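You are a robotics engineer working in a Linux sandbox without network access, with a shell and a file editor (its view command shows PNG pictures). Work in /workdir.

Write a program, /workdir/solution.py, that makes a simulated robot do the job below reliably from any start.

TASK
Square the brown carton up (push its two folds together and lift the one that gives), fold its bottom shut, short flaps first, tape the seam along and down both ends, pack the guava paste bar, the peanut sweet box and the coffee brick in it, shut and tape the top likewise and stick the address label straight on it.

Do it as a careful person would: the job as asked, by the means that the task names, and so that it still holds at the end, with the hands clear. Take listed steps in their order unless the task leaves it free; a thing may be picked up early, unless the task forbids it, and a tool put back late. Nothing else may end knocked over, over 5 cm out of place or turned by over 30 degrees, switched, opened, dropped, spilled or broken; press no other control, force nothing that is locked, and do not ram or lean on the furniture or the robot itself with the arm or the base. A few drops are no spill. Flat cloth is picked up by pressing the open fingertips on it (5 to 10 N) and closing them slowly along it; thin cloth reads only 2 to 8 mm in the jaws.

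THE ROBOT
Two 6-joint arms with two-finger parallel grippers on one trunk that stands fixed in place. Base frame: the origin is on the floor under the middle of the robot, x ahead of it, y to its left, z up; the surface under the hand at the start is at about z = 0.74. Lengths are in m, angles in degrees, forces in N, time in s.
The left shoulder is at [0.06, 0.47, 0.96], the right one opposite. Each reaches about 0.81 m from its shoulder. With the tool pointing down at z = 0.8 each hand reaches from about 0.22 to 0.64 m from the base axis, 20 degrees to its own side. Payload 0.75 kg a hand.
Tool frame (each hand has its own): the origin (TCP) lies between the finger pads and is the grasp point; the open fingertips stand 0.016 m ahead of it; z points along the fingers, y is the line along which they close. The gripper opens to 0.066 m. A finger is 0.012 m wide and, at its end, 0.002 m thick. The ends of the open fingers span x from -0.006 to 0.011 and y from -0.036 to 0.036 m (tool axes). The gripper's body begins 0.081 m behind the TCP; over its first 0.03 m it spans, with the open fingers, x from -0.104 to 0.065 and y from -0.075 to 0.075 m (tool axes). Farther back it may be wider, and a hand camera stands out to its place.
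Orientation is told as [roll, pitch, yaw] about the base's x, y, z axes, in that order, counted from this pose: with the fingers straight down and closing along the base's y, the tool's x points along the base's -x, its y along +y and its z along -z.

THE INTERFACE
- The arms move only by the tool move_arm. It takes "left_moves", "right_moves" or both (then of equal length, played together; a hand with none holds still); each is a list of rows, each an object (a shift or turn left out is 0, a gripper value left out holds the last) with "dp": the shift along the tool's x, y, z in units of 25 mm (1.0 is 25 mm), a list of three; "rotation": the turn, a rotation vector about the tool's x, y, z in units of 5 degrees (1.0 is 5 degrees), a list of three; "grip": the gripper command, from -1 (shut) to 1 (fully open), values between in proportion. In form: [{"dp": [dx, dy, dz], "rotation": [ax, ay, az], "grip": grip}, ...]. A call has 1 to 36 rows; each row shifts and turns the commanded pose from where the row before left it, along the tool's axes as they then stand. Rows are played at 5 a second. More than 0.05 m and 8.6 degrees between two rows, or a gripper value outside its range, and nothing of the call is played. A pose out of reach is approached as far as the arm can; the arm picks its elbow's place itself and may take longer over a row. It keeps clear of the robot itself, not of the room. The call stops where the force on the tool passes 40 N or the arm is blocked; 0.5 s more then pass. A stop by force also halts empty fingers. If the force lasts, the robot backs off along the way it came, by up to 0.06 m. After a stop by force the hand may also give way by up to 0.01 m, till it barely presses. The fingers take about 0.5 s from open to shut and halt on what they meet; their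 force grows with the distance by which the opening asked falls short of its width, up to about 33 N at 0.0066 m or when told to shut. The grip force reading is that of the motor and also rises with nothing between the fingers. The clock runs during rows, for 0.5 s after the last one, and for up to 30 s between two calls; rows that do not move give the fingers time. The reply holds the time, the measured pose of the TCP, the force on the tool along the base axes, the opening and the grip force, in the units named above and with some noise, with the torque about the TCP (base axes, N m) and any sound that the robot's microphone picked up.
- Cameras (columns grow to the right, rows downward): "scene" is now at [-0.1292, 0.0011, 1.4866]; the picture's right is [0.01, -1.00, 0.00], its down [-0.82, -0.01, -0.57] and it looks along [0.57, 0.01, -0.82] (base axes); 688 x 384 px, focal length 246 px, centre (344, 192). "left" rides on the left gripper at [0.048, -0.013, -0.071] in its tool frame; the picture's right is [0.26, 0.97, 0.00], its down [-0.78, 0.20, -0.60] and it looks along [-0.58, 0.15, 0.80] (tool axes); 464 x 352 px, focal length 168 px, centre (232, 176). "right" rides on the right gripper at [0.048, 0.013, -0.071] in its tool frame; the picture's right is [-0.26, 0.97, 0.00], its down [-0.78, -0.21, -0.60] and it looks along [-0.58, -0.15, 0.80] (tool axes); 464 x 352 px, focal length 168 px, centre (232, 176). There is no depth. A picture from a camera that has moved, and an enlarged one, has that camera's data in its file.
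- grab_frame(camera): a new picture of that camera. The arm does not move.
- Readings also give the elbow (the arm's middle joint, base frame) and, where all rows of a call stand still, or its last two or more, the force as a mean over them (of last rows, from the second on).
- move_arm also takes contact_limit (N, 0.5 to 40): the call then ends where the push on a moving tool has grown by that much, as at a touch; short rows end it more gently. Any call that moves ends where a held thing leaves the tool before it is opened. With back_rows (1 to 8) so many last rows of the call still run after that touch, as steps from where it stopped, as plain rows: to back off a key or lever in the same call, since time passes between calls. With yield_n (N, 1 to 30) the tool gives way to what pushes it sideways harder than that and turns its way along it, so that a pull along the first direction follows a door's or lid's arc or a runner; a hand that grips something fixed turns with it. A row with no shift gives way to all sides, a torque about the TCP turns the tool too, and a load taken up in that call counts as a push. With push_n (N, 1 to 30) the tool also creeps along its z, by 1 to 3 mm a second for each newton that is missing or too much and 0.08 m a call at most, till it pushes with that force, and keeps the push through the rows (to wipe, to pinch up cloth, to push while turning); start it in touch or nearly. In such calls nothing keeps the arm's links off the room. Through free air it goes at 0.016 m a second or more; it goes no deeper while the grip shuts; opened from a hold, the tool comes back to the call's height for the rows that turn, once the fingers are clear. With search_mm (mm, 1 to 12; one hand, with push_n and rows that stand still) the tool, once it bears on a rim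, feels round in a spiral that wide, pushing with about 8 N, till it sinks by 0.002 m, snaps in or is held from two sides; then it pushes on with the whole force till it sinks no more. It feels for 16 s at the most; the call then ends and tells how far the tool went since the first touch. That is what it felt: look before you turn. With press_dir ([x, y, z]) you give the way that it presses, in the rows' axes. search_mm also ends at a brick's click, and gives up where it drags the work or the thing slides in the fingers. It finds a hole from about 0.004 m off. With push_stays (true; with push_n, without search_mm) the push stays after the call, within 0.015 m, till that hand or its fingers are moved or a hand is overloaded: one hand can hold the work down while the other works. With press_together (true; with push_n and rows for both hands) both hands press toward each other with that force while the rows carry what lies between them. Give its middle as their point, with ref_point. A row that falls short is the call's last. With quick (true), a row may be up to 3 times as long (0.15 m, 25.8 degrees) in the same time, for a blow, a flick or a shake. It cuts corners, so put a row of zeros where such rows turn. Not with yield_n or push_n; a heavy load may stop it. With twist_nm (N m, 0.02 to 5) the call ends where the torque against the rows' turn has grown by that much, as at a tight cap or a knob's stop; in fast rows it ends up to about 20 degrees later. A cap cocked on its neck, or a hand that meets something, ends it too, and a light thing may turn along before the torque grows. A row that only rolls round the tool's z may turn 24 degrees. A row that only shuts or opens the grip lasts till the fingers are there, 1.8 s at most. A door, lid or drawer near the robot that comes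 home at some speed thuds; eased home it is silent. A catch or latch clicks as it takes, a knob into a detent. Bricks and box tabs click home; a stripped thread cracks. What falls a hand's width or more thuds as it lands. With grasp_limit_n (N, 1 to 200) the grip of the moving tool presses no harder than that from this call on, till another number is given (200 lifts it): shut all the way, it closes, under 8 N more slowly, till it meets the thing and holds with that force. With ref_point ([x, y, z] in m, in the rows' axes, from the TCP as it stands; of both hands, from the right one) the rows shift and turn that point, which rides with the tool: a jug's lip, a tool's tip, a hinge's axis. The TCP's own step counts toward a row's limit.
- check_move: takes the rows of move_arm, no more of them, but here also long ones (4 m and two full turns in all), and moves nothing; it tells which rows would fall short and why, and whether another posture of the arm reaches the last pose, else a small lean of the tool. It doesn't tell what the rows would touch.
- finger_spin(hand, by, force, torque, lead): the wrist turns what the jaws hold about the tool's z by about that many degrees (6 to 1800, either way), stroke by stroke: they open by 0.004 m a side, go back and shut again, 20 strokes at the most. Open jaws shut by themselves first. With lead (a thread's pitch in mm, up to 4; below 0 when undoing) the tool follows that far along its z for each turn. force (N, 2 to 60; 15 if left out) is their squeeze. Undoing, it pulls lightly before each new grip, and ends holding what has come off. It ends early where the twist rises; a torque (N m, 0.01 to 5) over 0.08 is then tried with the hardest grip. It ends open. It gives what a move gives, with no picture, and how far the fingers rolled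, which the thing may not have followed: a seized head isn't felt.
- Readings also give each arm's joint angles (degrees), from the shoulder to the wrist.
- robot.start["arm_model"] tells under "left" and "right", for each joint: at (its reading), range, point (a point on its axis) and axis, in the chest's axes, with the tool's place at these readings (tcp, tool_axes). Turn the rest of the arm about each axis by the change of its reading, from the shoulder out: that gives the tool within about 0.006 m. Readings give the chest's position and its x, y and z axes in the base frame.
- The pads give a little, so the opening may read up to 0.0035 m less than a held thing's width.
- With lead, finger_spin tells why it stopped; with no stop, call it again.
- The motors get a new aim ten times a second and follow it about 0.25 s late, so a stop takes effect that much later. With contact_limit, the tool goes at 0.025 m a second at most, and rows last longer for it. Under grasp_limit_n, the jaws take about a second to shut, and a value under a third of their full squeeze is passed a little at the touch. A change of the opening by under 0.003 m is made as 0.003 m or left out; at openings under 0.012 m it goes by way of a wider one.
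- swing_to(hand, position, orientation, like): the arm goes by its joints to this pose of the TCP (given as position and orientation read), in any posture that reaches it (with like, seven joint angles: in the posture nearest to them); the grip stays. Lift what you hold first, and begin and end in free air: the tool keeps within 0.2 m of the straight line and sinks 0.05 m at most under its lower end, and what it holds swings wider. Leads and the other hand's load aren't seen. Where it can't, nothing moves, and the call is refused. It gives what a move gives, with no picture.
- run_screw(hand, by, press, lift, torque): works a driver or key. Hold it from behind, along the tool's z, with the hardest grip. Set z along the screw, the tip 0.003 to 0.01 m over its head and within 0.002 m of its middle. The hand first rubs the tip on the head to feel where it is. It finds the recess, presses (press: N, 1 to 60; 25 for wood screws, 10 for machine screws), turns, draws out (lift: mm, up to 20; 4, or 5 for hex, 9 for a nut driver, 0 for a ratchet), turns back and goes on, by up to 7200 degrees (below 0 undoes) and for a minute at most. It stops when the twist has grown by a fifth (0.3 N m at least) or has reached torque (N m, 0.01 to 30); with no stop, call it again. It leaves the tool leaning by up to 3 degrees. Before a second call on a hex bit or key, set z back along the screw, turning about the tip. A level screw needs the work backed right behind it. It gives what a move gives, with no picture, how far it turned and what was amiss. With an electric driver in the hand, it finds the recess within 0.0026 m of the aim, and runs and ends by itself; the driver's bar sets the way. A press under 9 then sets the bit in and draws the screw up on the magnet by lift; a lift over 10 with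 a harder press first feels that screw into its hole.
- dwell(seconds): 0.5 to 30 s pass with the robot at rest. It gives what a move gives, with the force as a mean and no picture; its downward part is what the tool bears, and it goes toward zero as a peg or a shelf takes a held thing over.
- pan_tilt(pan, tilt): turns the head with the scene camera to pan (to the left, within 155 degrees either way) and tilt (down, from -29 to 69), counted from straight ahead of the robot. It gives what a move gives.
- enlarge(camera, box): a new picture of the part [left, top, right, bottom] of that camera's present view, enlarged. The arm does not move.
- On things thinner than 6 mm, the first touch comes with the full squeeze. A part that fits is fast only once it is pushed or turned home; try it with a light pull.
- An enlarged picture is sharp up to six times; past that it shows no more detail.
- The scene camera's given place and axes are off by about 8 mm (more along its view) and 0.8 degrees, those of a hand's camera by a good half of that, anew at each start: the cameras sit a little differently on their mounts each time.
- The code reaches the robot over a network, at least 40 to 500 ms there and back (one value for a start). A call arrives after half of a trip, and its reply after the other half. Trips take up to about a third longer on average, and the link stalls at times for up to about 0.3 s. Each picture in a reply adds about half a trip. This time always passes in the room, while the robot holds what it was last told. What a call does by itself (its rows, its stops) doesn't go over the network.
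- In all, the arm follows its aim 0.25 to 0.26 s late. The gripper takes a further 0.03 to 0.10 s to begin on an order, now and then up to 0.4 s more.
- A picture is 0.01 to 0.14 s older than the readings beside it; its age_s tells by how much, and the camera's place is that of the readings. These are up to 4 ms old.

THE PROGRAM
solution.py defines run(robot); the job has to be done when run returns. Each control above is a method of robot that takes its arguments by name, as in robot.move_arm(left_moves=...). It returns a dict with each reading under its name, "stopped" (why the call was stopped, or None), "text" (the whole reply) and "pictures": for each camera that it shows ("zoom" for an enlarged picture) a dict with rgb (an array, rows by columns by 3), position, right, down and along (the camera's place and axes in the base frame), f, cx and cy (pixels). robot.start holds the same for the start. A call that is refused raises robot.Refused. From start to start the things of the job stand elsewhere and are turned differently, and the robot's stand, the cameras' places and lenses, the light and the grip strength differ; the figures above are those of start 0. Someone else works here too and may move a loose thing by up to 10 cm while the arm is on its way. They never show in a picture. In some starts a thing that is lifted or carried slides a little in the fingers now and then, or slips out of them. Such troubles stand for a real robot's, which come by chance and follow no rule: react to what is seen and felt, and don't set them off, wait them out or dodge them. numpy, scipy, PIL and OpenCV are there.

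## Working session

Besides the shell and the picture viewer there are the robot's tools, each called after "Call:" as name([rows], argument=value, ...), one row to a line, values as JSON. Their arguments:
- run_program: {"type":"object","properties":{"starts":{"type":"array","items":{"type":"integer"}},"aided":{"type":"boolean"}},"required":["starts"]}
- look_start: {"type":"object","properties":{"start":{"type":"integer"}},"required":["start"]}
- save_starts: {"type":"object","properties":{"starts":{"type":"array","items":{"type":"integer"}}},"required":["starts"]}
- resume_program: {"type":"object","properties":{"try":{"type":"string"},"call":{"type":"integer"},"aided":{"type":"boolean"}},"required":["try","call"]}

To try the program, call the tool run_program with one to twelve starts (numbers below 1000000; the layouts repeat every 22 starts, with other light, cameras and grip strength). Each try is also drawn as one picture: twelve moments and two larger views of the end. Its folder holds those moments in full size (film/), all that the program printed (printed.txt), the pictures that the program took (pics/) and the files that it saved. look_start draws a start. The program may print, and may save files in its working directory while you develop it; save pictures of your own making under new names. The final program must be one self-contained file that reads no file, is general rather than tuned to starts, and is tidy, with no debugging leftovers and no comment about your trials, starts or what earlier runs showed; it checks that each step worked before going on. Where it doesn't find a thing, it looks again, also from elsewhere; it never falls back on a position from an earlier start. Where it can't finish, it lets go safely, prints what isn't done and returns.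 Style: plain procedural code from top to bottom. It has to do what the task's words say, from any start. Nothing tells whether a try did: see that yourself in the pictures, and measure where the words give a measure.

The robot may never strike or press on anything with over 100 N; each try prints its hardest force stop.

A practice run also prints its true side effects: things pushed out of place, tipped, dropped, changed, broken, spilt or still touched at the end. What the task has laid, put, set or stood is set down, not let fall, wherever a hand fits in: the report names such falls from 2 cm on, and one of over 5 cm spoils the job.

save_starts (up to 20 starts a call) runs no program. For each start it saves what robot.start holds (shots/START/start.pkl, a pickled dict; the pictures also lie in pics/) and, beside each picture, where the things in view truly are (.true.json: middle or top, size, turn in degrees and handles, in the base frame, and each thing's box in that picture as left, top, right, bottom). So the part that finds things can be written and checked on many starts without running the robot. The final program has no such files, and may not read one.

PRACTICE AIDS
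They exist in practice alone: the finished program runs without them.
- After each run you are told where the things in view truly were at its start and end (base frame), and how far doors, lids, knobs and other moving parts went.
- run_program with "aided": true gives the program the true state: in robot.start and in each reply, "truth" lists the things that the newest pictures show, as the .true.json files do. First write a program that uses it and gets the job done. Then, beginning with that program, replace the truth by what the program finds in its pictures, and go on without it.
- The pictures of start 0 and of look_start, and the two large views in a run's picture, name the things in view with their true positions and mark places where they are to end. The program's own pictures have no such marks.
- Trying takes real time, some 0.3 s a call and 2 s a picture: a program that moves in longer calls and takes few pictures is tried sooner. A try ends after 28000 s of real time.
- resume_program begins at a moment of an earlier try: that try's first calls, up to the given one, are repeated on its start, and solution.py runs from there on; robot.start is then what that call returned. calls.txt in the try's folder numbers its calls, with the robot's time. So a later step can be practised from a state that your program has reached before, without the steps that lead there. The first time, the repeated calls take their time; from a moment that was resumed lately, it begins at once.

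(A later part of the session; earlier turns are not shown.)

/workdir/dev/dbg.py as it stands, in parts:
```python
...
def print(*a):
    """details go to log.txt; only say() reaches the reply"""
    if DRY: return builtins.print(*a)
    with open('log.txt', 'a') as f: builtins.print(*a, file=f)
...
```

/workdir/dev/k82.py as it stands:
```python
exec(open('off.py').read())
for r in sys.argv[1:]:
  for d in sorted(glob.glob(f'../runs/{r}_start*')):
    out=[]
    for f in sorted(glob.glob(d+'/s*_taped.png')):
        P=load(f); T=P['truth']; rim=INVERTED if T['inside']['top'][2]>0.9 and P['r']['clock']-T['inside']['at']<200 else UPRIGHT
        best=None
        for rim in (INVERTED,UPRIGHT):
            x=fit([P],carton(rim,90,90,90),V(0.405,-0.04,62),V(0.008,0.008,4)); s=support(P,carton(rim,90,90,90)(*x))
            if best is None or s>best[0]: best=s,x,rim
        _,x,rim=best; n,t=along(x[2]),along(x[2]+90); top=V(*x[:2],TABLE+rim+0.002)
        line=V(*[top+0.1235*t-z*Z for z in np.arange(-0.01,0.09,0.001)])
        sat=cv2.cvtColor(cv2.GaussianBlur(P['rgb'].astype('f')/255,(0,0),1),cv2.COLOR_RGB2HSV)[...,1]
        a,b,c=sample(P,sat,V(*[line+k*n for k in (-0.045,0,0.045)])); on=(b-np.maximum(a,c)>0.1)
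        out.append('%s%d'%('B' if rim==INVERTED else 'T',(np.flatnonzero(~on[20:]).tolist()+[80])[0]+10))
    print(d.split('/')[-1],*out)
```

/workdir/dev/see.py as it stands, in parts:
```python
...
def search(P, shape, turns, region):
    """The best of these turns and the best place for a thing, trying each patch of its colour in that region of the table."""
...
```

Call:
run_program(starts=[1001,1002,1003,1004,58,47,61,1012,1013,1014,1015,1016], aided=true)

```text
start 1001: the program ran to its end; ended at 945 s after 663 calls; force stops 0; side effects: none; picture: runs/145_start1001/film.png
truly, at the start (base frame, m): guava paste bar middle [0.347, 0.32, 0.759], turned -57.0 degrees; brown carton inside top [0.394, 0.102, 0.828], turned -99.0 degrees; peanut sweet box middle [0.452, 0.329, 0.759], turned 97.0 degrees; coffee brick middle [0.564, 0.356, 0.761], turned -80.0 degrees; address label middle [0.635, -0.432, 0.815], turned -101.0 degrees; brown carton left bottom flap middle [0.355, 0.144, 0.749], turned to 0.0 degrees (shut 90.0, open 0.0); brown carton back bottom flap middle [0.318, -0.058, 0.752], turned to 0.0 degrees (shut 90.0, open 0.0); brown carton back wall middle [0.411, -0.073, 0.752], turned to 178.0 degrees (shut 90.0, open 0.0); brown carton front bottom flap middle [0.346, 0.11, 0.742], turned to 0.0 degrees (shut 90.0, open 0.0); brown carton left wall middle [0.444, 0.129, 0.749], turned to 2.0 degrees (shut 90.0, open 0.0); brown carton back top flap middle [0.503, -0.089, 0.752], turned to 0.0 degrees (shut 90.0, open 0.0); brown carton left top flap middle [0.533, 0.114, 0.749], turned to 0.0 degrees (shut 90.0, open 0.0); brown carton front top flap middle [0.531, 0.079, 0.742], turned to 0.0 degrees (shut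 90.0, open 0.0); red tape gun middle [0.427, -0.281, 0.769], turned 2.0 degrees; leaflet middle [0.723, 0.114, 0.873], turned -89.0 degrees
truly, at the end (base frame, m): brown carton middle [0.468, 0.037, 0.792], turned -23.0 degrees; guava paste bar middle [0.518, -0.064, 0.766], turned -114.0 degrees; brown carton inside top [0.433, -0.042, 0.748], turned -23.0 degrees; peanut sweet box middle [0.357, 0.0, 0.766], turned 66.0 degrees; coffee brick middle [0.44, -0.026, 0.764], turned 68.0 degrees; address label middle [0.421, -0.075, 0.845], turned -113.0 degrees; red tape gun middle [0.429, -0.279, 0.769], turned 1.0 degrees; label feeder middle [0.661, -0.437, 0.777], turned -101.0 degrees
truly, parts that move: brown carton left bottom flap turns from 90 (shut) to 0 (open) degrees: 0 at the start, 0 to 143.9 on the way, 89.7 at the end; brown carton back bottom flap turns from 90 (shut) to 0 (open) degrees: 0 at the start, 0 to 90.4 on the way, 90 at the end; brown carton back wall turns from 90 (shut) to 0 (open) degrees: 178 at the start, 45 to 178 on the way, 89.9 at the end; brown carton front bottom flap turns from 90 (shut) to 0 (open) degrees: 0 at the start, 0 to 90.3 on the way, 90 at the end; brown carton left wall turns from 90 (shut) to 0 (open) degrees: 2 at the start, 2 to 135 on the way, 90.1 at the end; brown carton back top flap turns from 90 (shut) to 0 (open) degrees: 0 at the start, -1.4 to 90.3 on the way, 90.2 at the end; brown carton left top flap turns from 90 (shut) to 0 (open) degrees: 0 at the start, 0 to 129.2 on the way, 89.9 at the end; brown carton front top flap turns from 90 (shut) to 0 (open) degrees: 0 at the start, -1.5 to 90.3 on the way, 90.2 at the end
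ALL DONE 944s

start 1002: the program ran to its end; ended at 1230 s after 696 calls; force stops 0; side effects: none; picture: runs/145_start1002/film.png
truly, at the start (base frame, m): guava paste bar middle [0.324, 0.396, 0.759], turned -70.0 degrees; brown carton inside top [0.422, 0.143, 0.828], turned -115.0 degrees; peanut sweet box middle [0.518, 0.358, 0.759], turned -118.0 degrees; coffee brick middle [0.649, 0.38, 0.761], turned 68.0 degrees; address label middle [0.481, -0.452, 0.815], turned -85.0 degrees; brown carton back wall middle [0.39, -0.03, 0.752], turned to 178.0 degrees (shut 90.0, open 0.0); brown carton back bottom flap middle [0.305, 0.01, 0.752], turned to 0.0 degrees (shut 90.0, open 0.0); brown carton back top flap middle [0.476, -0.07, 0.752], turned to 0.0 degrees (shut 90.0, open 0.0); brown carton front bottom flap middle [0.377, 0.164, 0.742], turned to 0.0 degrees (shut 90.0, open 0.0); brown carton left wall middle [0.477, 0.156, 0.749], turned to 2.0 degrees (shut 90.0, open 0.0); brown carton left bottom flap middle [0.395, 0.194, 0.749], turned to 0.0 degrees (shut 90.0, open 0.0); brown carton front top flap middle [0.547, 0.084, 0.742], turned to 0.0 degrees (shut 90.0, open 0.0); brown carton left top flap middle [0.558, 0.118, 0.749], turned to 0.0 degrees (shut 90.0, open 0.0); red tape gun middle [0.517, -0.26, 0.769], turned 1.0 degrees; leaflet middle [0.72, 0.053, 0.873], turned -96.0 degrees
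truly, at the end (base frame, m): brown carton middle [0.465, 0.042, 0.792], turned -22.0 degrees; guava paste bar middle [0.513, -0.058, 0.766], turned -117.0 degrees; brown carton inside top [0.432, -0.038, 0.748], turned -22.0 degrees; peanut sweet box middle [0.356, 0.007, 0.766], turned -110.0 degrees; coffee brick middle [0.436, -0.024, 0.764], turned 68.0 degrees; address label middle [0.416, -0.07, 0.845], turned -112.0 degrees; label feeder middle [0.507, -0.45, 0.777], turned -85.0 degrees
truly, parts that move: brown carton back wall turns from 90 (shut) to 0 (open) degrees: 178 at the start, 45 to 178 on the way, 89.8 at the end; brown carton back bottom flap turns from 90 (shut) to 0 (open) degrees: 0 at the start, -1.1 to 90.4 on the way, 90 at the end; brown carton back top flap turns from 90 (shut) to 0 (open) degrees: 0 at the start, -1.3 to 90.3 on the way, 90.1 at the end; brown carton front bottom flap turns from 90 (shut) to 0 (open) degrees: 0 at the start, -1 to 90.3 on the way, 90 at the end; brown carton left wall turns from 90 (shut) to 0 (open) degrees: 2 at the start, 2 to 135 on the way, 90.2 at the end; brown carton left bottom flap turns from 90 (shut) to 0 (open) degrees: 0 at the start, 0 to 143.8 on the way, 89.7 at the end; brown carton front top flap turns from 90 (shut) to 0 (open) degrees: 0 at the start, -1.5 to 90.3 on the way, 90.2 at the end; brown carton left top flap turns from 90 (shut) to 0 (open) degrees: 0 at the start, 0 to 128.5 on the way, 89.9 at the end
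TROUBLE #363 653s the peanut sweet box is not between the fingers | pack:1472 pick:1410
ALL DONE 1228s

start 1003: the program ran to its end; ended at 1212 s after 658 calls; force stops 0; side effects: none; picture: runs/145_start1003/film.png
truly, at the start (base frame, m): guava paste bar middle [0.297, 0.402, 0.759], turned 87.0 degrees; brown carton inside top [0.405, 0.11, 0.828], turned -90.0 degrees; peanut sweet box middle [0.451, 0.366, 0.759], turned -149.0 degrees; coffee brick middle [0.603, 0.367, 0.761], turned -43.0 degrees; address label middle [0.525, -0.43, 0.815], turned -90.0 degrees; brown carton back bottom flap middle [0.356, -0.06, 0.752], turned to 0.0 degrees (shut 90.0, open 0.0); brown carton left bottom flap middle [0.36, 0.145, 0.749], turned to 0.0 degrees (shut 90.0, open 0.0); brown carton front bottom flap middle [0.356, 0.11, 0.742], turned to 0.0 degrees (shut 90.0, open 0.0); brown carton back wall middle [0.45, -0.06, 0.752], turned to 178.0 degrees (shut 90.0, open 0.0); brown carton left wall middle [0.45, 0.145, 0.749], turned to 2.0 degrees (shut 90.0, open 0.0); brown carton left top flap middle [0.54, 0.145, 0.749], turned to 0.0 degrees (shut 90.0, open 0.0); brown carton back top flap middle [0.544, -0.06, 0.752], turned to 0.0 degrees (shut 90.0, open 0.0); brown carton front top flap middle [0.544, 0.11, 0.742], turned to 0.0 degrees (shut 90.0, open 0.0); red tape gun middle [0.449, -0.276, 0.769], turned 2.0 degrees
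truly, at the end (base frame, m): brown carton middle [0.465, 0.042, 0.792], turned -24.0 degrees; guava paste bar middle [0.514, -0.06, 0.766], turned 64.0 degrees; brown carton inside top [0.429, -0.037, 0.748], turned -24.0 degrees; peanut sweet box middle [0.356, 0.012, 0.766], turned 63.0 degrees; coffee brick middle [0.435, -0.023, 0.764], turned 66.0 degrees; address label middle [0.419, -0.068, 0.845], turned -114.0 degrees; label feeder middle [0.551, -0.43, 0.777], turned -90.0 degrees; red tape gun middle [0.448, -0.276, 0.769], turned 2.0 degrees
truly, parts that move: brown carton back bottom flap turns from 90 (shut) to 0 (open) degrees: 0 at the start, 0 to 90.4 on the way, 90 at the end; brown carton left bottom flap turns from 90 (shut) to 0 (open) degrees: 0 at the start, 0 to 143.7 on the way, 89.7 at the end; brown carton front bottom flap turns from 90 (shut) to 0 (open) degrees: 0 at the start, 0 to 90.4 on the way, 90 at the end; brown carton back wall turns from 90 (shut) to 0 (open) degrees: 178 at the start, 45 to 178 on the way, 90 at the end; brown carton left wall turns from 90 (shut) to 0 (open) degrees: 2 at the start, 2 to 135 on the way, 90 at the end; brown carton left top flap turns from 90 (shut) to 0 (open) degrees: 0 at the start, 0 to 128.4 on the way, 89.9 at the end; brown carton back top flap turns from 90 (shut) to 0 (open) degrees: 0 at the start, -1.3 to 90.3 on the way, 90.1 at the end; brown carton front top flap turns from 90 (shut) to 0 (open) degrees: 0 at the start, -1.5 to 90.3 on the way, 90.2 at the end
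ALL DONE 1210s

start 1004: the program ran to its end; ended at 1195 s after 680 calls; force stops 0; side effects: none; picture: runs/145_start1004/film.png
truly, at the start (base frame, m): guava paste bar middle [0.367, 0.407, 0.759], turned 110.0 degrees; brown carton inside top [0.426, 0.087, 0.828], turned -97.0 degrees; peanut sweet box middle [0.501, 0.428, 0.759], turned 81.0 degrees; coffee brick middle [0.641, 0.323, 0.761], turned -129.0 degrees; address label middle [0.456, -0.474, 0.815], turned -66.0 degrees; brown carton left bottom flap middle [0.385, 0.128, 0.749], turned to 0.0 degrees (shut 90.0, open 0.0); brown carton back bottom flap middle [0.357, -0.075, 0.752], turned to 0.0 degrees (shut 90.0, open 0.0); brown carton left wall middle [0.475, 0.117, 0.749], turned to 2.0 degrees (shut 90.0, open 0.0); brown carton front bottom flap middle [0.377, 0.093, 0.742], turned to 0.0 degrees (shut 90.0, open 0.0); brown carton back wall middle [0.45, -0.087, 0.752], turned to 178.0 degrees (shut 90.0, open 0.0); brown carton left top flap middle [0.564, 0.106, 0.749], turned to 0.0 degrees (shut 90.0, open 0.0); brown carton front top flap middle [0.564, 0.07, 0.742], turned to 0.0 degrees (shut 90.0, open 0.0); brown carton back top flap middle [0.543, -0.098, 0.752], turned to 0.0 degrees (shut 90.0, open 0.0)
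truly, at the end (base frame, m): brown carton middle [0.475, 0.043, 0.792], turned -25.0 degrees; guava paste bar middle [0.526, -0.051, 0.766], turned 63.0 degrees; brown carton inside top [0.439, -0.036, 0.748], turned -25.0 degrees; peanut sweet box middle [0.38, 0.013, 0.766], turned 71.0 degrees; coffee brick middle [0.452, -0.021, 0.764], turned -114.0 degrees; address label middle [0.43, -0.077, 0.845], turned -115.0 degrees; label feeder middle [0.48, -0.464, 0.777], turned -66.0 degrees
truly, parts that move: brown carton left bottom flap turns from 90 (shut) to 0 (open) degrees: 0 at the start, 0 to 143.3 on the way, 89.7 at the end; brown carton back bottom flap turns from 90 (shut) to 0 (open) degrees: 0 at the start, 0 to 90.5 on the way, 90 at the end; brown carton left wall turns from 90 (shut) to 0 (open) degrees: 2 at the start, 2 to 135 on the way, 90 at the end; brown carton front bottom flap turns from 90 (shut) to 0 (open) degrees: 0 at the start, 0 to 90.4 on the way, 90 at the end; brown carton back wall turns from 90 (shut) to 0 (open) degrees: 178 at the start, 45 to 178 on the way, 90 at the end; brown carton left top flap turns from 90 (shut) to 0 (open) degrees: 0 at the start, 0 to 128 on the way, 89.9 at the end; brown carton front top flap turns from 90 (shut) to 0 (open) degrees: 0 at the start, -1.5 to 90.3 on the way, 90.2 at the end; brown carton back top flap turns from 90 (shut) to 0 (open) degrees: 0 at the start, -1.6 to 90.3 on the way, 90.1 at the end
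TROUBLE #418 742s a move was cut short (stopped in row 6 (right hand): the held thing left the tool) | fold_long:1102 start_long:1076 lean:1066
ALL DONE 1193s

start 58: the program ran to its end; ended at 915 s after 638 calls; force stops 0; side effects: none; picture: runs/145_start58/film.png
truly, at the start (base frame, m): brown carton middle [0.47, 0.082, 0.742], turned -97.0 degrees; guava paste bar middle [0.367, 0.407, 0.759], turned 110.0 degrees; brown carton inside top [0.426, 0.087, 0.828], turned -97.0 degrees; peanut sweet box middle [0.501, 0.428, 0.759], turned 81.0 degrees; coffee brick middle [0.641, 0.323, 0.761], turned -129.0 degrees; address label middle [0.456, -0.474, 0.815], turned -66.0 degrees; brown carton back bottom flap middle [0.357, -0.075, 0.752], turned to 0.0 degrees (shut 90.0, open 0.0); brown carton back wall middle [0.45, -0.087, 0.752], turned to 178.0 degrees (shut 90.0, open 0.0); brown carton left bottom flap middle [0.385, 0.128, 0.749], turned to 0.0 degrees (shut 90.0, open 0.0); brown carton front bottom flap middle [0.377, 0.093, 0.742], turned to 0.0 degrees (shut 90.0, open 0.0); brown carton left wall middle [0.475, 0.117, 0.749], turned to 2.0 degrees (shut 90.0, open 0.0); brown carton back top flap middle [0.543, -0.098, 0.752], turned to 0.0 degrees (shut 90.0, open 0.0); brown carton left top flap middle [0.564, 0.106, 0.749], turned to 0.0 degrees (shut 90.0, open 0.0); brown carton front top flap middle [0.564, 0.07, 0.742], turned to 0.0 degrees (shut 90.0, open 0.0); red tape gun middle [0.592, -0.272, 0.769], turned -6.0 degrees
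truly, at the end (base frame, m): brown carton middle [0.469, 0.042, 0.792], turned -24.0 degrees; guava paste bar middle [0.52, -0.062, 0.766], turned 65.0 degrees; brown carton inside top [0.434, -0.037, 0.748], turned -24.0 degrees; peanut sweet box middle [0.354, 0.005, 0.766], turned 66.0 degrees; coffee brick middle [0.439, -0.024, 0.764], turned -113.0 degrees; address label middle [0.421, -0.083, 0.845], turned -114.0 degrees; label feeder middle [0.48, -0.464, 0.777], turned -66.0 degrees
truly, parts that move: brown carton back bottom flap turns from 90 (shut) to 0 (open) degrees: 0 at the start, 0 to 90.4 on the way, 90 at the end; brown carton back wall turns from 90 (shut) to 0 (open) degrees: 178 at the start, 45 to 178 on the way, 89.6 at the end; brown carton left bottom flap turns from 90 (shut) to 0 (open) degrees: 0 at the start, -0.1 to 140.1 on the way, 89.7 at the end; brown carton front bottom flap turns from 90 (shut) to 0 (open) degrees: 0 at the start, 0 to 90.3 on the way, 90 at the end; brown carton left wall turns from 90 (shut) to 0 (open) degrees: 2 at the start, 2 to 135 on the way, 90.4 at the end; brown carton back top flap turns from 90 (shut) to 0 (open) degrees: 0 at the start, -3.5 to 90.3 on the way, 90.1 at the end; brown carton left top flap turns from 90 (shut) to 0 (open) degrees: 0 at the start, -0.1 to 130.7 on the way, 89.9 at the end; brown carton front top flap turns from 90 (shut) to 0 (open) degrees: 0 at the start, -1.2 to 90.3 on the way, 90.2 at the end
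ALL DONE 914s

start 47: the program ran to its end; ended at 880 s after 635 calls; force stops 0; side effects: none; picture: runs/145_start47/film.png
truly, at the start (base frame, m): guava paste bar middle [0.385, 0.406, 0.759], turned 57.0 degrees; brown carton inside top [0.391, 0.114, 0.828], turned -96.0 degrees; peanut sweet box middle [0.532, 0.4, 0.759], turned -79.0 degrees; coffee brick middle [0.676, 0.302, 0.761], turned 1.0 degrees; address label middle [0.487, -0.466, 0.815], turned -85.0 degrees; brown carton back bottom flap middle [0.325, -0.05, 0.752], turned to 0.0 degrees (shut 90.0, open 0.0); brown carton back wall middle [0.418, -0.059, 0.752], turned to 178.0 degrees (shut 90.0, open 0.0); brown carton left bottom flap middle [0.35, 0.154, 0.749], turned to 0.0 degrees (shut 90.0, open 0.0); brown carton back top flap middle [0.512, -0.069, 0.752], turned to 0.0 degrees (shut 90.0, open 0.0); brown carton front bottom flap middle [0.342, 0.119, 0.742], turned to 0.0 degrees (shut 90.0, open 0.0); brown carton left wall middle [0.439, 0.145, 0.749], turned to 2.0 degrees (shut 90.0, open 0.0); brown carton front top flap middle [0.529, 0.1, 0.742], turned to 0.0 degrees (shut 90.0, open 0.0); brown carton left top flap middle [0.529, 0.135, 0.749], turned to 0.0 degrees (shut 90.0, open 0.0); red tape gun middle [0.556, -0.304, 0.769], turned 4.0 degrees
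truly, at the end (base frame, m): brown carton middle [0.466, 0.039, 0.792], turned -23.0 degrees; guava paste bar middle [0.522, -0.064, 0.766], turned -114.0 degrees; brown carton inside top [0.431, -0.041, 0.748], turned -23.0 degrees; peanut sweet box middle [0.359, 0.0, 0.766], turned 69.0 degrees; coffee brick middle [0.437, -0.032, 0.764], turned 67.0 degrees; address label middle [0.42, -0.08, 0.845], turned -113.0 degrees; label feeder middle [0.513, -0.464, 0.777], turned -85.0 degrees
truly, parts that move: brown carton back bottom flap turns from 90 (shut) to 0 (open) degrees: 0 at the start, 0 to 90.4 on the way, 90 at the end; brown carton back wall turns from 90 (shut) to 0 (open) degrees: 178 at the start, 45 to 178 on the way, 90.2 at the end; brown carton left bottom flap turns from 90 (shut) to 0 (open) degrees: 0 at the start, 0 to 144.3 on the way, 89.7 at the end; brown carton back top flap turns from 90 (shut) to 0 (open) degrees: 0 at the start, -1.3 to 90.3 on the way, 90.1 at the end; brown carton front bottom flap turns from 90 (shut) to 0 (open) degrees: 0 at the start, -0.4 to 90.3 on the way, 90 at the end; brown carton left wall turns from 90 (shut) to 0 (open) degrees: 2 at the start, 2 to 135 on the way, 89.8 at the end; brown carton front top flap turns from 90 (shut) to 0 (open) degrees: 0 at the start, -0.4 to 90.3 on the way, 90.2 at the end; brown carton left top flap turns from 90 (shut) to 0 (open) degrees: 0 at the start, 0 to 128 on the way, 89.9 at the end
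ALL DONE 880s

start 61: the program ran to its end; ended at 1050 s after 701 calls; force stops 0; side effects: none; picture: runs/145_start61/film.png
truly, at the start (base frame, m): guava paste bar middle [0.387, 0.344, 0.759], turned -101.0 degrees; brown carton inside top [0.399, 0.023, 0.828], turned -77.0 degrees; peanut sweet box middle [0.527, 0.366, 0.759], turned -174.0 degrees; coffee brick middle [0.678, 0.248, 0.761], turned 118.0 degrees; address label middle [0.654, -0.488, 0.815], turned -122.0 degrees; brown carton back bottom flap middle [0.39, -0.153, 0.752], turned to 0.0 degrees (shut 90.0, open 0.0); brown carton front bottom flap middle [0.351, 0.012, 0.742], turned to 0.0 degrees (shut 90.0, open 0.0); brown carton left bottom flap middle [0.347, 0.047, 0.749], turned to 0.0 degrees (shut 90.0, open 0.0); brown carton back wall middle [0.481, -0.132, 0.752], turned to 178.0 degrees (shut 90.0, open 0.0); brown carton left wall middle [0.434, 0.068, 0.749], turned to 2.0 degrees (shut 90.0, open 0.0); brown carton left top flap middle [0.522, 0.088, 0.749], turned to 0.0 degrees (shut 90.0, open 0.0); brown carton back top flap middle [0.572, -0.111, 0.752], turned to 0.0 degrees (shut 90.0, open 0.0); brown carton front top flap middle [0.534, 0.055, 0.742], turned to 0.0 degrees (shut 90.0, open 0.0); red tape gun middle [0.535, -0.296, 0.769], turned -8.0 degrees
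truly, at the end (base frame, m): brown carton middle [0.466, 0.036, 0.792], turned -24.0 degrees; guava paste bar middle [0.515, -0.063, 0.766], turned -114.0 degrees; brown carton inside top [0.432, -0.043, 0.748], turned -24.0 degrees; peanut sweet box middle [0.353, -0.001, 0.766], turned -116.0 degrees; coffee brick middle [0.435, -0.03, 0.764], turned -113.0 degrees; address label middle [0.423, -0.077, 0.845], turned -113.0 degrees; label feeder middle [0.676, -0.502, 0.777], turned -122.0 degrees; red tape gun middle [0.532, -0.293, 0.769], turned -8.0 degrees
truly, parts that move: brown carton back bottom flap turns from 90 (shut) to 0 (open) degrees: 0 at the start, 0 to 90.3 on the way, 90 at the end; brown carton front bottom flap turns from 90 (shut) to 0 (open) degrees: 0 at the start, -1.3 to 90.3 on the way, 90 at the end; brown carton left bottom flap turns from 90 (shut) to 0 (open) degrees: 0 at the start, -0.1 to 140.9 on the way, 89.7 at the end; brown carton back wall turns from 90 (shut) to 0 (open) degrees: 178 at the start, 45 to 178 on the way, 89.8 at the end; brown carton left wall turns from 90 (shut) to 0 (open) degrees: 2 at the start, 2 to 135 on the way, 90.2 at the end; brown carton left top flap turns from 90 (shut) to 0 (open) degrees: 0 at the start, -0.1 to 129.5 on the way, 89.9 at the end; brown carton back top flap turns from 90 (shut) to 0 (open) degrees: 0 at the start, -1.1 to 90.3 on the way, 90.2 at the end; brown carton front top flap turns from 90 (shut) to 0 (open) degrees: 0 at the start, -1.8 to 90.3 on the way, 90.2 at the end
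TROUBLE #314 495s the guava paste bar is not between the fingers | pack:1472 pick:1410
TROUBLE #326 508s something was moved while the hand was on its way | pack:1472 pick:1403 stays:728
ALL DONE 1049s

start 1012: the program ran to its end; ended at 1116 s after 668 calls; force stops 0; side effects: none; picture: runs/145_start1012/film.png
truly, at the start (base frame, m): brown carton middle [0.45, 0.11, 0.742], turned -90.0 degrees; guava paste bar middle [0.307, 0.355, 0.759], turned 1.0 degrees; brown carton inside top [0.405, 0.11, 0.828], turned -90.0 degrees; peanut sweet box middle [0.461, 0.325, 0.759], turned -27.0 degrees; coffee brick middle [0.645, 0.319, 0.761], turned 19.0 degrees; address label middle [0.525, -0.43, 0.815], turned -90.0 degrees; brown carton back bottom flap middle [0.356, -0.06, 0.752], turned to 0.0 degrees (shut 90.0, open 0.0); brown carton back wall middle [0.45, -0.06, 0.752], turned to 178.0 degrees (shut 90.0, open 0.0); brown carton front bottom flap middle [0.356, 0.11, 0.742], turned to 0.0 degrees (shut 90.0, open 0.0); brown carton back top flap middle [0.544, -0.06, 0.752], turned to 0.0 degrees (shut 90.0, open 0.0); red tape gun middle [0.449, -0.276, 0.769], turned 2.0 degrees; brown carton left bottom flap middle [0.36, 0.145, 0.749], turned to 0.0 degrees (shut 90.0, open 0.0); brown carton left wall middle [0.45, 0.145, 0.749], turned to 2.0 degrees (shut 90.0, open 0.0); brown carton front top flap middle [0.544, 0.11, 0.742], turned to 0.0 degrees (shut 90.0, open 0.0); brown carton left top flap middle [0.54, 0.145, 0.749], turned to 0.0 degrees (shut 90.0, open 0.0)
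truly, at the end (base frame, m): brown carton middle [0.468, 0.042, 0.792], turned -24.0 degrees; guava paste bar middle [0.519, -0.064, 0.766], turned -113.0 degrees; brown carton inside top [0.433, -0.038, 0.748], turned -24.0 degrees; peanut sweet box middle [0.355, 0.007, 0.766], turned 65.0 degrees; coffee brick middle [0.438, -0.026, 0.764], turned 67.0 degrees; address label middle [0.421, -0.073, 0.845], turned -113.0 degrees; label feeder middle [0.551, -0.43, 0.777], turned -90.0 degrees; red tape gun middle [0.444, -0.278, 0.769], turned 1.0 degrees
truly, parts that move: brown carton back bottom flap turns from 90 (shut) to 0 (open) degrees: 0 at the start, 0 to 90.4 on the way, 90 at the end; brown carton back wall turns from 90 (shut) to 0 (open) degrees: 178 at the start, 45 to 178 on the way, 89.5 at the end; brown carton front bottom flap turns from 90 (shut) to 0 (open) degrees: 0 at the start, -0.1 to 90.3 on the way, 90 at the end; brown carton back top flap turns from 90 (shut) to 0 (open) degrees: 0 at the start, -0.8 to 90.3 on the way, 89.9 at the end; brown carton left bottom flap turns from 90 (shut) to 0 (open) degrees: 0 at the start, 0 to 143.6 on the way, 89.7 at the end; brown carton left wall turns from 90 (shut) to 0 (open) degrees: 2 at the start, 2 to 135 on the way, 90.5 at the end; brown carton front top flap turns from 90 (shut) to 0 (open) degrees: 0 at the start, -0.5 to 90.3 on the way, 90.2 at the end; brown carton left top flap turns from 90 (shut) to 0 (open) degrees: 0 at the start, 0 to 130.1 on the way, 89.9 at the end
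ALL DONE 1114s

start 1013: the program ran to its end; ended at 898 s after 660 calls; force stops 0; side effects: none; picture: runs/145_start1013/film.png
truly, at the start (base frame, m): guava paste bar middle [0.355, 0.343, 0.759], turned 89.0 degrees; brown carton inside top [0.455, 0.06, 0.828], turned -90.0 degrees; peanut sweet box middle [0.623, 0.376, 0.759], turned -100.0 degrees; coffee brick middle [0.682, 0.245, 0.761], turned 6.0 degrees; address label middle [0.575, -0.48, 0.815], turned -90.0 degrees; brown carton back bottom flap middle [0.406, -0.11, 0.752], turned to 0.0 degrees (shut 90.0, open 0.0); brown carton back wall middle [0.5, -0.11, 0.752], turned to 178.0 degrees (shut 90.0, open 0.0); brown carton front bottom flap middle [0.406, 0.06, 0.742], turned to 0.0 degrees (shut 90.0, open 0.0); brown carton left bottom flap middle [0.41, 0.095, 0.749], turned to 0.0 degrees (shut 90.0, open 0.0); brown carton left wall middle [0.5, 0.095, 0.749], turned to 2.0 degrees (shut 90.0, open 0.0); brown carton back top flap middle [0.594, -0.11, 0.752], turned to 0.0 degrees (shut 90.0, open 0.0); red tape gun middle [0.499, -0.326, 0.769], turned 2.0 degrees; brown carton front top flap middle [0.594, 0.06, 0.742], turned to 0.0 degrees (shut 90.0, open 0.0); brown carton left top flap middle [0.59, 0.095, 0.749], turned to 0.0 degrees (shut 90.0, open 0.0)
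truly, at the end (base frame, m): brown carton middle [0.469, 0.037, 0.792], turned -24.0 degrees; guava paste bar middle [0.519, -0.068, 0.766], turned 70.0 degrees; brown carton inside top [0.434, -0.043, 0.748], turned -24.0 degrees; peanut sweet box middle [0.357, 0.002, 0.766], turned -114.0 degrees; coffee brick middle [0.444, -0.029, 0.764], turned 66.0 degrees; address label middle [0.422, -0.076, 0.845], turned -113.0 degrees; label feeder middle [0.601, -0.48, 0.777], turned -90.0 degrees; red tape gun middle [0.508, -0.327, 0.769], turned 1.0 degrees
truly, parts that move: brown carton back bottom flap turns from 90 (shut) to 0 (open) degrees: 0 at the start, 0 to 90.4 on the way, 90 at the end; brown carton back wall turns from 90 (shut) to 0 (open) degrees: 178 at the start, 45 to 178 on the way, 90.1 at the end; brown carton front bottom flap turns from 90 (shut) to 0 (open) degrees: 0 at the start, -0.4 to 90.4 on the way, 90 at the end; brown carton left bottom flap turns from 90 (shut) to 0 (open) degrees: 0 at the start, 0 to 141.5 on the way, 89.7 at the end; brown carton left wall turns from 90 (shut) to 0 (open) degrees: 2 at the start, 2 to 135 on the way, 89.9 at the end; brown carton back top flap turns from 90 (shut) to 0 (open) degrees: 0 at the start, -1.9 to 90.3 on the way, 90.2 at the end; brown carton front top flap turns from 90 (shut) to 0 (open) degrees: 0 at the start, -1.5 to 90.3 on the way, 90.2 at the end; brown carton left top flap turns from 90 (shut) to 0 (open) degrees: 0 at the start, 0 to 130 on the way, 89.9 at the end
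ALL DONE 898s

start 1014: the program ran to its end; ended at 907 s after 656 calls; force stops 0; side effects: none; picture: runs/145_start1014/film.png
truly, at the start (base frame, m): brown carton middle [0.357, 0.129, 0.742], turned -83.0 degrees; guava paste bar middle [0.324, 0.401, 0.759], turned 149.0 degrees; brown carton inside top [0.313, 0.124, 0.828], turned -83.0 degrees; peanut sweet box middle [0.45, 0.343, 0.759], turned -88.0 degrees; coffee brick middle [0.685, 0.3, 0.761], turned 19.0 degrees; address label middle [0.424, -0.438, 0.815], turned -117.0 degrees; brown carton left top flap middle [0.442, 0.175, 0.749], turned to 0.0 degrees (shut 90.0, open 0.0); brown carton back bottom flap middle [0.285, -0.05, 0.752], turned to 0.0 degrees (shut 90.0, open 0.0); brown carton left wall middle [0.353, 0.164, 0.749], turned to 2.0 degrees (shut 90.0, open 0.0); brown carton back wall middle [0.378, -0.039, 0.752], turned to 178.0 degrees (shut 90.0, open 0.0); brown carton front top flap middle [0.451, 0.141, 0.742], turned to 0.0 degrees (shut 90.0, open 0.0); brown carton left bottom flap middle [0.264, 0.153, 0.749], turned to 0.0 degrees (shut 90.0, open 0.0); brown carton front bottom flap middle [0.264, 0.118, 0.742], turned to 0.0 degrees (shut 90.0, open 0.0); brown carton back top flap middle [0.471, -0.028, 0.752], turned to 0.0 degrees (shut 90.0, open 0.0); red tape gun middle [0.434, -0.256, 0.769], turned -5.0 degrees
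truly, at the end (base frame, m): brown carton middle [0.477, 0.039, 0.792], turned -24.0 degrees; guava paste bar middle [0.528, -0.056, 0.766], turned -115.0 degrees; brown carton inside top [0.441, -0.04, 0.748], turned -24.0 degrees; peanut sweet box middle [0.365, 0.007, 0.766], turned -113.0 degrees; coffee brick middle [0.45, -0.027, 0.764], turned 67.0 degrees; address label middle [0.432, -0.073, 0.845], turned -114.0 degrees; label feeder middle [0.447, -0.449, 0.777], turned -117.0 degrees; red tape gun middle [0.437, -0.257, 0.769], turned -6.0 degrees
truly, parts that move: brown carton left top flap turns from 90 (shut) to 0 (open) degrees: 0 at the start, 0 to 129.3 on the way, 89.9 at the end; brown carton back bottom flap turns from 90 (shut) to 0 (open) degrees: 0 at the start, 0 to 90.3 on the way, 90 at the end; brown carton left wall turns from 90 (shut) to 0 (open) degrees: 2 at the start, 2 to 135 on the way, 90.5 at the end; brown carton back wall turns from 90 (shut) to 0 (open) degrees: 178 at the start, 45 to 178 on the way, 89.5 at the end; brown carton front top flap turns from 90 (shut) to 0 (open) degrees: 0 at the start, -1.5 to 90.3 on the way, 90.2 at the end; brown carton left bottom flap turns from 90 (shut) to 0 (open) degrees: 0 at the start, 0 to 139.9 on the way, 89.7 at the end; brown carton front bottom flap turns from 90 (shut) to 0 (open) degrees: 0 at the start, -0.7 to 90.3 on the way, 90 at the end; brown carton back top flap turns from 90 (shut) to 0 (open) degrees: 0 at the start, -2.2 to 90.3 on the way, 90.2 at the end
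ALL DONE 907s

start 1015: the program ran to its end; ended at 996 s after 634 calls; force stops 0; side effects: none; picture: runs/145_start1015/film.png
truly, at the start (base frame, m): guava paste bar middle [0.385, 0.406, 0.759], turned 57.0 degrees; brown carton inside top [0.391, 0.114, 0.828], turned -96.0 degrees; peanut sweet box middle [0.532, 0.4, 0.759], turned -79.0 degrees; coffee brick middle [0.676, 0.302, 0.761], turned 1.0 degrees; address label middle [0.487, -0.466, 0.815], turned -85.0 degrees; brown carton back bottom flap middle [0.325, -0.05, 0.752], turned to 0.0 degrees (shut 90.0, open 0.0); brown carton back wall middle [0.418, -0.059, 0.752], turned to 178.0 degrees (shut 90.0, open 0.0); brown carton front bottom flap middle [0.342, 0.119, 0.742], turned to 0.0 degrees (shut 90.0, open 0.0); brown carton left bottom flap middle [0.35, 0.154, 0.749], turned to 0.0 degrees (shut 90.0, open 0.0); brown carton left wall middle [0.439, 0.145, 0.749], turned to 2.0 degrees (shut 90.0, open 0.0); brown carton back top flap middle [0.512, -0.069, 0.752], turned to 0.0 degrees (shut 90.0, open 0.0); brown carton left top flap middle [0.529, 0.135, 0.749], turned to 0.0 degrees (shut 90.0, open 0.0); brown carton front top flap middle [0.529, 0.1, 0.742], turned to 0.0 degrees (shut 90.0, open 0.0)
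truly, at the end (base frame, m): brown carton middle [0.465, 0.038, 0.792], turned -23.0 degrees; guava paste bar middle [0.516, -0.061, 0.766], turned -114.0 degrees; brown carton inside top [0.431, -0.042, 0.748], turned -23.0 degrees; peanut sweet box middle [0.357, 0.003, 0.766], turned 71.0 degrees; coffee brick middle [0.44, -0.03, 0.764], turned 67.0 degrees; address label middle [0.418, -0.081, 0.845], turned -113.0 degrees; label feeder middle [0.513, -0.464, 0.777], turned -85.0 degrees; red tape gun middle [0.558, -0.304, 0.769], turned 3.0 degrees
truly, parts that move: brown carton back bottom flap turns from 90 (shut) to 0 (open) degrees: 0 at the start, -1.4 to 90.4 on the way, 90 at the end; brown carton back wall turns from 90 (shut) to 0 (open) degrees: 178 at the start, 45 to 178 on the way, 90.1 at the end; brown carton front bottom flap turns from 90 (shut) to 0 (open) degrees: 0 at the start, -1.5 to 90.3 on the way, 90 at the end; brown carton left bottom flap turns from 90 (shut) to 0 (open) degrees: 0 at the start, 0 to 143.6 on the way, 89.7 at the end; brown carton left wall turns from 90 (shut) to 0 (open) degrees: 2 at the start, 2 to 135 on the way, 89.9 at the end; brown carton back top flap turns from 90 (shut) to 0 (open) degrees: 0 at the start, -1.3 to 90.3 on the way, 90 at the end; brown carton left top flap turns from 90 (shut) to 0 (open) degrees: 0 at the start, 0 to 128 on the way, 89.9 at the end; brown carton front top flap turns from 90 (shut) to 0 (open) degrees: 0 at the start, -1 to 90.3 on the way, 90.2 at the end
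ALL DONE 995s

start 1016: the program ran to its end; ended at 1079 s after 671 calls; force stops 0; side effects: none; picture: runs/145_start1016/film.png
truly, at the start (base frame, m): brown carton middle [0.433, 0.142, 0.742], turned -94.0 degrees; guava paste bar middle [0.325, 0.411, 0.759], turned 55.0 degrees; brown carton inside top [0.389, 0.145, 0.828], turned -94.0 degrees; peanut sweet box middle [0.444, 0.364, 0.759], turned -106.0 degrees; coffee brick middle [0.563, 0.363, 0.761], turned 105.0 degrees; address label middle [0.525, -0.43, 0.815], turned -90.0 degrees; brown carton back bottom flap middle [0.329, -0.021, 0.752], turned to 0.0 degrees (shut 90.0, open 0.0); brown carton back wall middle [0.422, -0.027, 0.752], turned to 178.0 degrees (shut 90.0, open 0.0); brown carton back top flap middle [0.516, -0.033, 0.752], turned to 0.0 degrees (shut 90.0, open 0.0); brown carton front bottom flap middle [0.34, 0.148, 0.742], turned to 0.0 degrees (shut 90.0, open 0.0); brown carton left bottom flap middle [0.346, 0.183, 0.749], turned to 0.0 degrees (shut 90.0, open 0.0); brown carton left wall middle [0.435, 0.177, 0.749], turned to 2.0 degrees (shut 90.0, open 0.0); brown carton front top flap middle [0.527, 0.136, 0.742], turned to 0.0 degrees (shut 90.0, open 0.0); brown carton left top flap middle [0.525, 0.172, 0.749], turned to 0.0 degrees (shut 90.0, open 0.0); red tape gun middle [0.449, -0.276, 0.769], turned 2.0 degrees
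truly, at the end (base frame, m): brown carton middle [0.472, 0.038, 0.792], turned -24.0 degrees; guava paste bar middle [0.522, -0.062, 0.766], turned -111.0 degrees; brown carton inside top [0.437, -0.041, 0.748], turned -24.0 degrees; peanut sweet box middle [0.362, 0.006, 0.766], turned 65.0 degrees; coffee brick middle [0.442, -0.026, 0.764], turned -114.0 degrees; address label middle [0.427, -0.073, 0.845], turned -114.0 degrees; label feeder middle [0.551, -0.43, 0.777], turned -90.0 degrees; red tape gun middle [0.448, -0.273, 0.769], turned 2.0 degrees
truly, parts that move: brown carton back bottom flap turns from 90 (shut) to 0 (open) degrees: 0 at the start, 0 to 90.4 on the way, 90 at the end; brown carton back wall turns from 90 (shut) to 0 (open) degrees: 178 at the start, 45 to 178 on the way, 90.2 at the end; brown carton back top flap turns from 90 (shut) to 0 (open) degrees: 0 at the start, -2.4 to 90.3 on the way, 89.9 at the end; brown carton front bottom flap turns from 90 (shut) to 0 (open) degrees: 0 at the start, 0 to 90.3 on the way, 90 at the end; brown carton left bottom flap turns from 90 (shut) to 0 (open) degrees: 0 at the start, 0 to 143.8 on the way, 89.7 at the end; brown carton left wall turns from 90 (shut) to 0 (open) degrees: 2 at the start, 2 to 135 on the way, 89.8 at the end; brown carton front top flap turns from 90 (shut) to 0 (open) degrees: 0 at the start, -1.5 to 90.3 on the way, 90.2 at the end; brown carton left top flap turns from 90 (shut) to 0 (open) degrees: 0 at the start, 0 to 129.3 on the way, 89.9 at the end
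TROUBLE #337 556s a move was cut short (stopped in row 1 (left hand): the held thing left the tool) | pack:1472 pick:1414 shift:355
ALL DONE 1078s
```

```bash
cd /workdir/dev; mkdir -p old/r145; cp core.py cam.py see.py cal.py things.py sq.py turn.py flap.py tape.py pack.py label.py job.py dbg.py old/r145/; python3 k82.py 145 | sed 's/145_start//' | tr '\n' ';'; echo; cat > k83.py <<'EOF'
import re,glob,sys
for f in sorted(sum([glob.glob(f'../runs/{r}_start*/log.txt') for r in sys.argv[1:]],[])):
    for blk in re.split(r'\n(?=held )',open(f).read())[1:]:
        blk=blk.split('\nSTEP')[0]; L=[l for l in blk.split('\n') if l.startswith('   roll')]
        def rows(p): return [l for l in L if re.match(r'   roll '+p,l)]
        def true(p,k=-1):
            r=rows(p); m=r and re.search(r'true (\S+)',r[k]); return m[1] if m else '-'
        rip=lambda p:''.join('r' if 'rip' in l else '.' for l in rows(p))
        w=lambda p:re.search(r' w(\S+)',rows(p)[-1])[1]
        print(f.split('/')[2][9:].ljust(4),'far',rip('-126,-53').ljust(2),w('-126,-53'),'top',true('-92,12'),true(r'1[012]\d,12,'),'air',true('152,'),'near',rip(r'130,-([012]?\d),56'),true(r'130,-([012]?\d),56'),rip(r'130,-[345]\d,56'),true(r'130,-[345]\d,56'),'cut',''.join('s' if 'snap' in l else '.' for l in rows('128,')))
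EOF
python3 k83.py 145
```

```text
1001 B68 T90;1002 B69 T76;1003 B68 T77;1004 B65 T90;1012 B65 T90;1013 B65 T90;1014 B69 T90;1015 B53 T68;1016 B70 T90;47 B66 T90;58 B62 T90;61 B67 T90;
1001 far r  22.0 top -94,4,11 113,-0,11 air 145,0,-23 near r 138,-2,-24 r 139,-1,-48 cut .s.
1001 far r  22.0 top -95,4,12 113,5,11 air 145,2,-24 near r 139,5,-17 r 137,8,-40 cut .s.
1002 far r  22.0 top -98,5,11 113,1,11 air 143,3,-28 near r 137,2,-32 r 136,4,-57 cut .s.
1002 far r  22.0 top -95,5,12 114,0,12 air 149,2,-21 near r 137,3,-19 r 137,5,-44 cut .s.
1003 far .. 22.9 top -94,7,11 113,-2,11 air 142,-2,-25 near r 136,-3,-26 r 135,-2,-52 cut .s.
1003 far r  22.0 top -94,5,12 112,4,12 air 145,0,-30 near .r 136,2,-16 r 137,4,-49 cut ss.
1004 far r  21.8 top -102,4,11 108,-0,12 air 137,-4,-20 near r 137,-1,-21 r 135,1,-48 cut .s.
1004 far r  21.8 top -104,7,12 107,6,11 air 136,-2,-28 near r 137,0,-22 r 137,5,-50 cut ss.
1012 far .r 23.8 top -91,3,12 115,-2,11 air 142,0,-29 near r 139,-1,-30 r 140,3,-63 cut s..
1012 far r  22.4 top -99,2,12 116,3,12 air 142,0,-23 near r 138,5,-16 r 137,4,-47 cut .s.
1013 far r  22.0 top -89,7,12 125,-1,8 air 147,2,-32 near r 139,2,-35 r 138,6,-63 cut .s.
1013 far r  22.2 top -93,4,11 126,-1,9 air 143,1,-30 near r 136,2,-21 r 135,8,-51 cut ss.
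1014 far r  22.0 top -93,6,11 116,-1,11 air 143,-1,-23 near r 139,-4,-30 r 137,-1,-52 cut .s.
1014 far r  22.0 top -98,3,12 118,5,12 air 149,6,-22 near .r 138,9,-17 r 139,10,-45 cut .s.
1015 far r  23.1 top -90,-2,11 125,-6,9 air 153,2,-27 near r 137,0,-32 .. 141,-2,-65 cut s..
1015 far r  23.1 top -89,0,13 124,-0,9 air 152,6,-30 near .r 137,8,-19 .. 138,8,-51 cut .s.
1016 far .. 23.3 top -94,5,12 110,1,11 air 137,-0,-27 near r 137,-2,-31 r 135,2,-64 cut s..
1016 far r  22.2 top -99,8,12 115,6,11 air 136,4,-25 near r 135,5,-21 r 135,6,-52 cut s..
47   far .. 23.4 top -95,3,11 114,-4,11 air 140,0,-28 near ..rr 140,-4,-48  - cut s..
47   far .r 23.7 top -95,0,12 114,-2,12 air 143,1,-27 near .r 137,2,-28 r 137,1,-46 cut .s.
58   far r  21.8 top -95,2,11 116,-2,12 air 140,-9,-21 near r 140,-9,-29 r 139,-7,-56 cut .s.
58   far r  22.1 top -101,7,11 111,3,12 air 138,-4,-23 near r 136,-2,-18 r 137,-4,-48 cut ss.
61   far r  22.2 top -89,11,11 127,3,8 air 153,3,-27 near r 137,2,-27 r 138,3,-53 cut .s.
61   far r  22.3 top -89,6,11 127,4,9 air 152,4,-31 near .r 137,8,-18 r 138,8,-46 cut .s.
```

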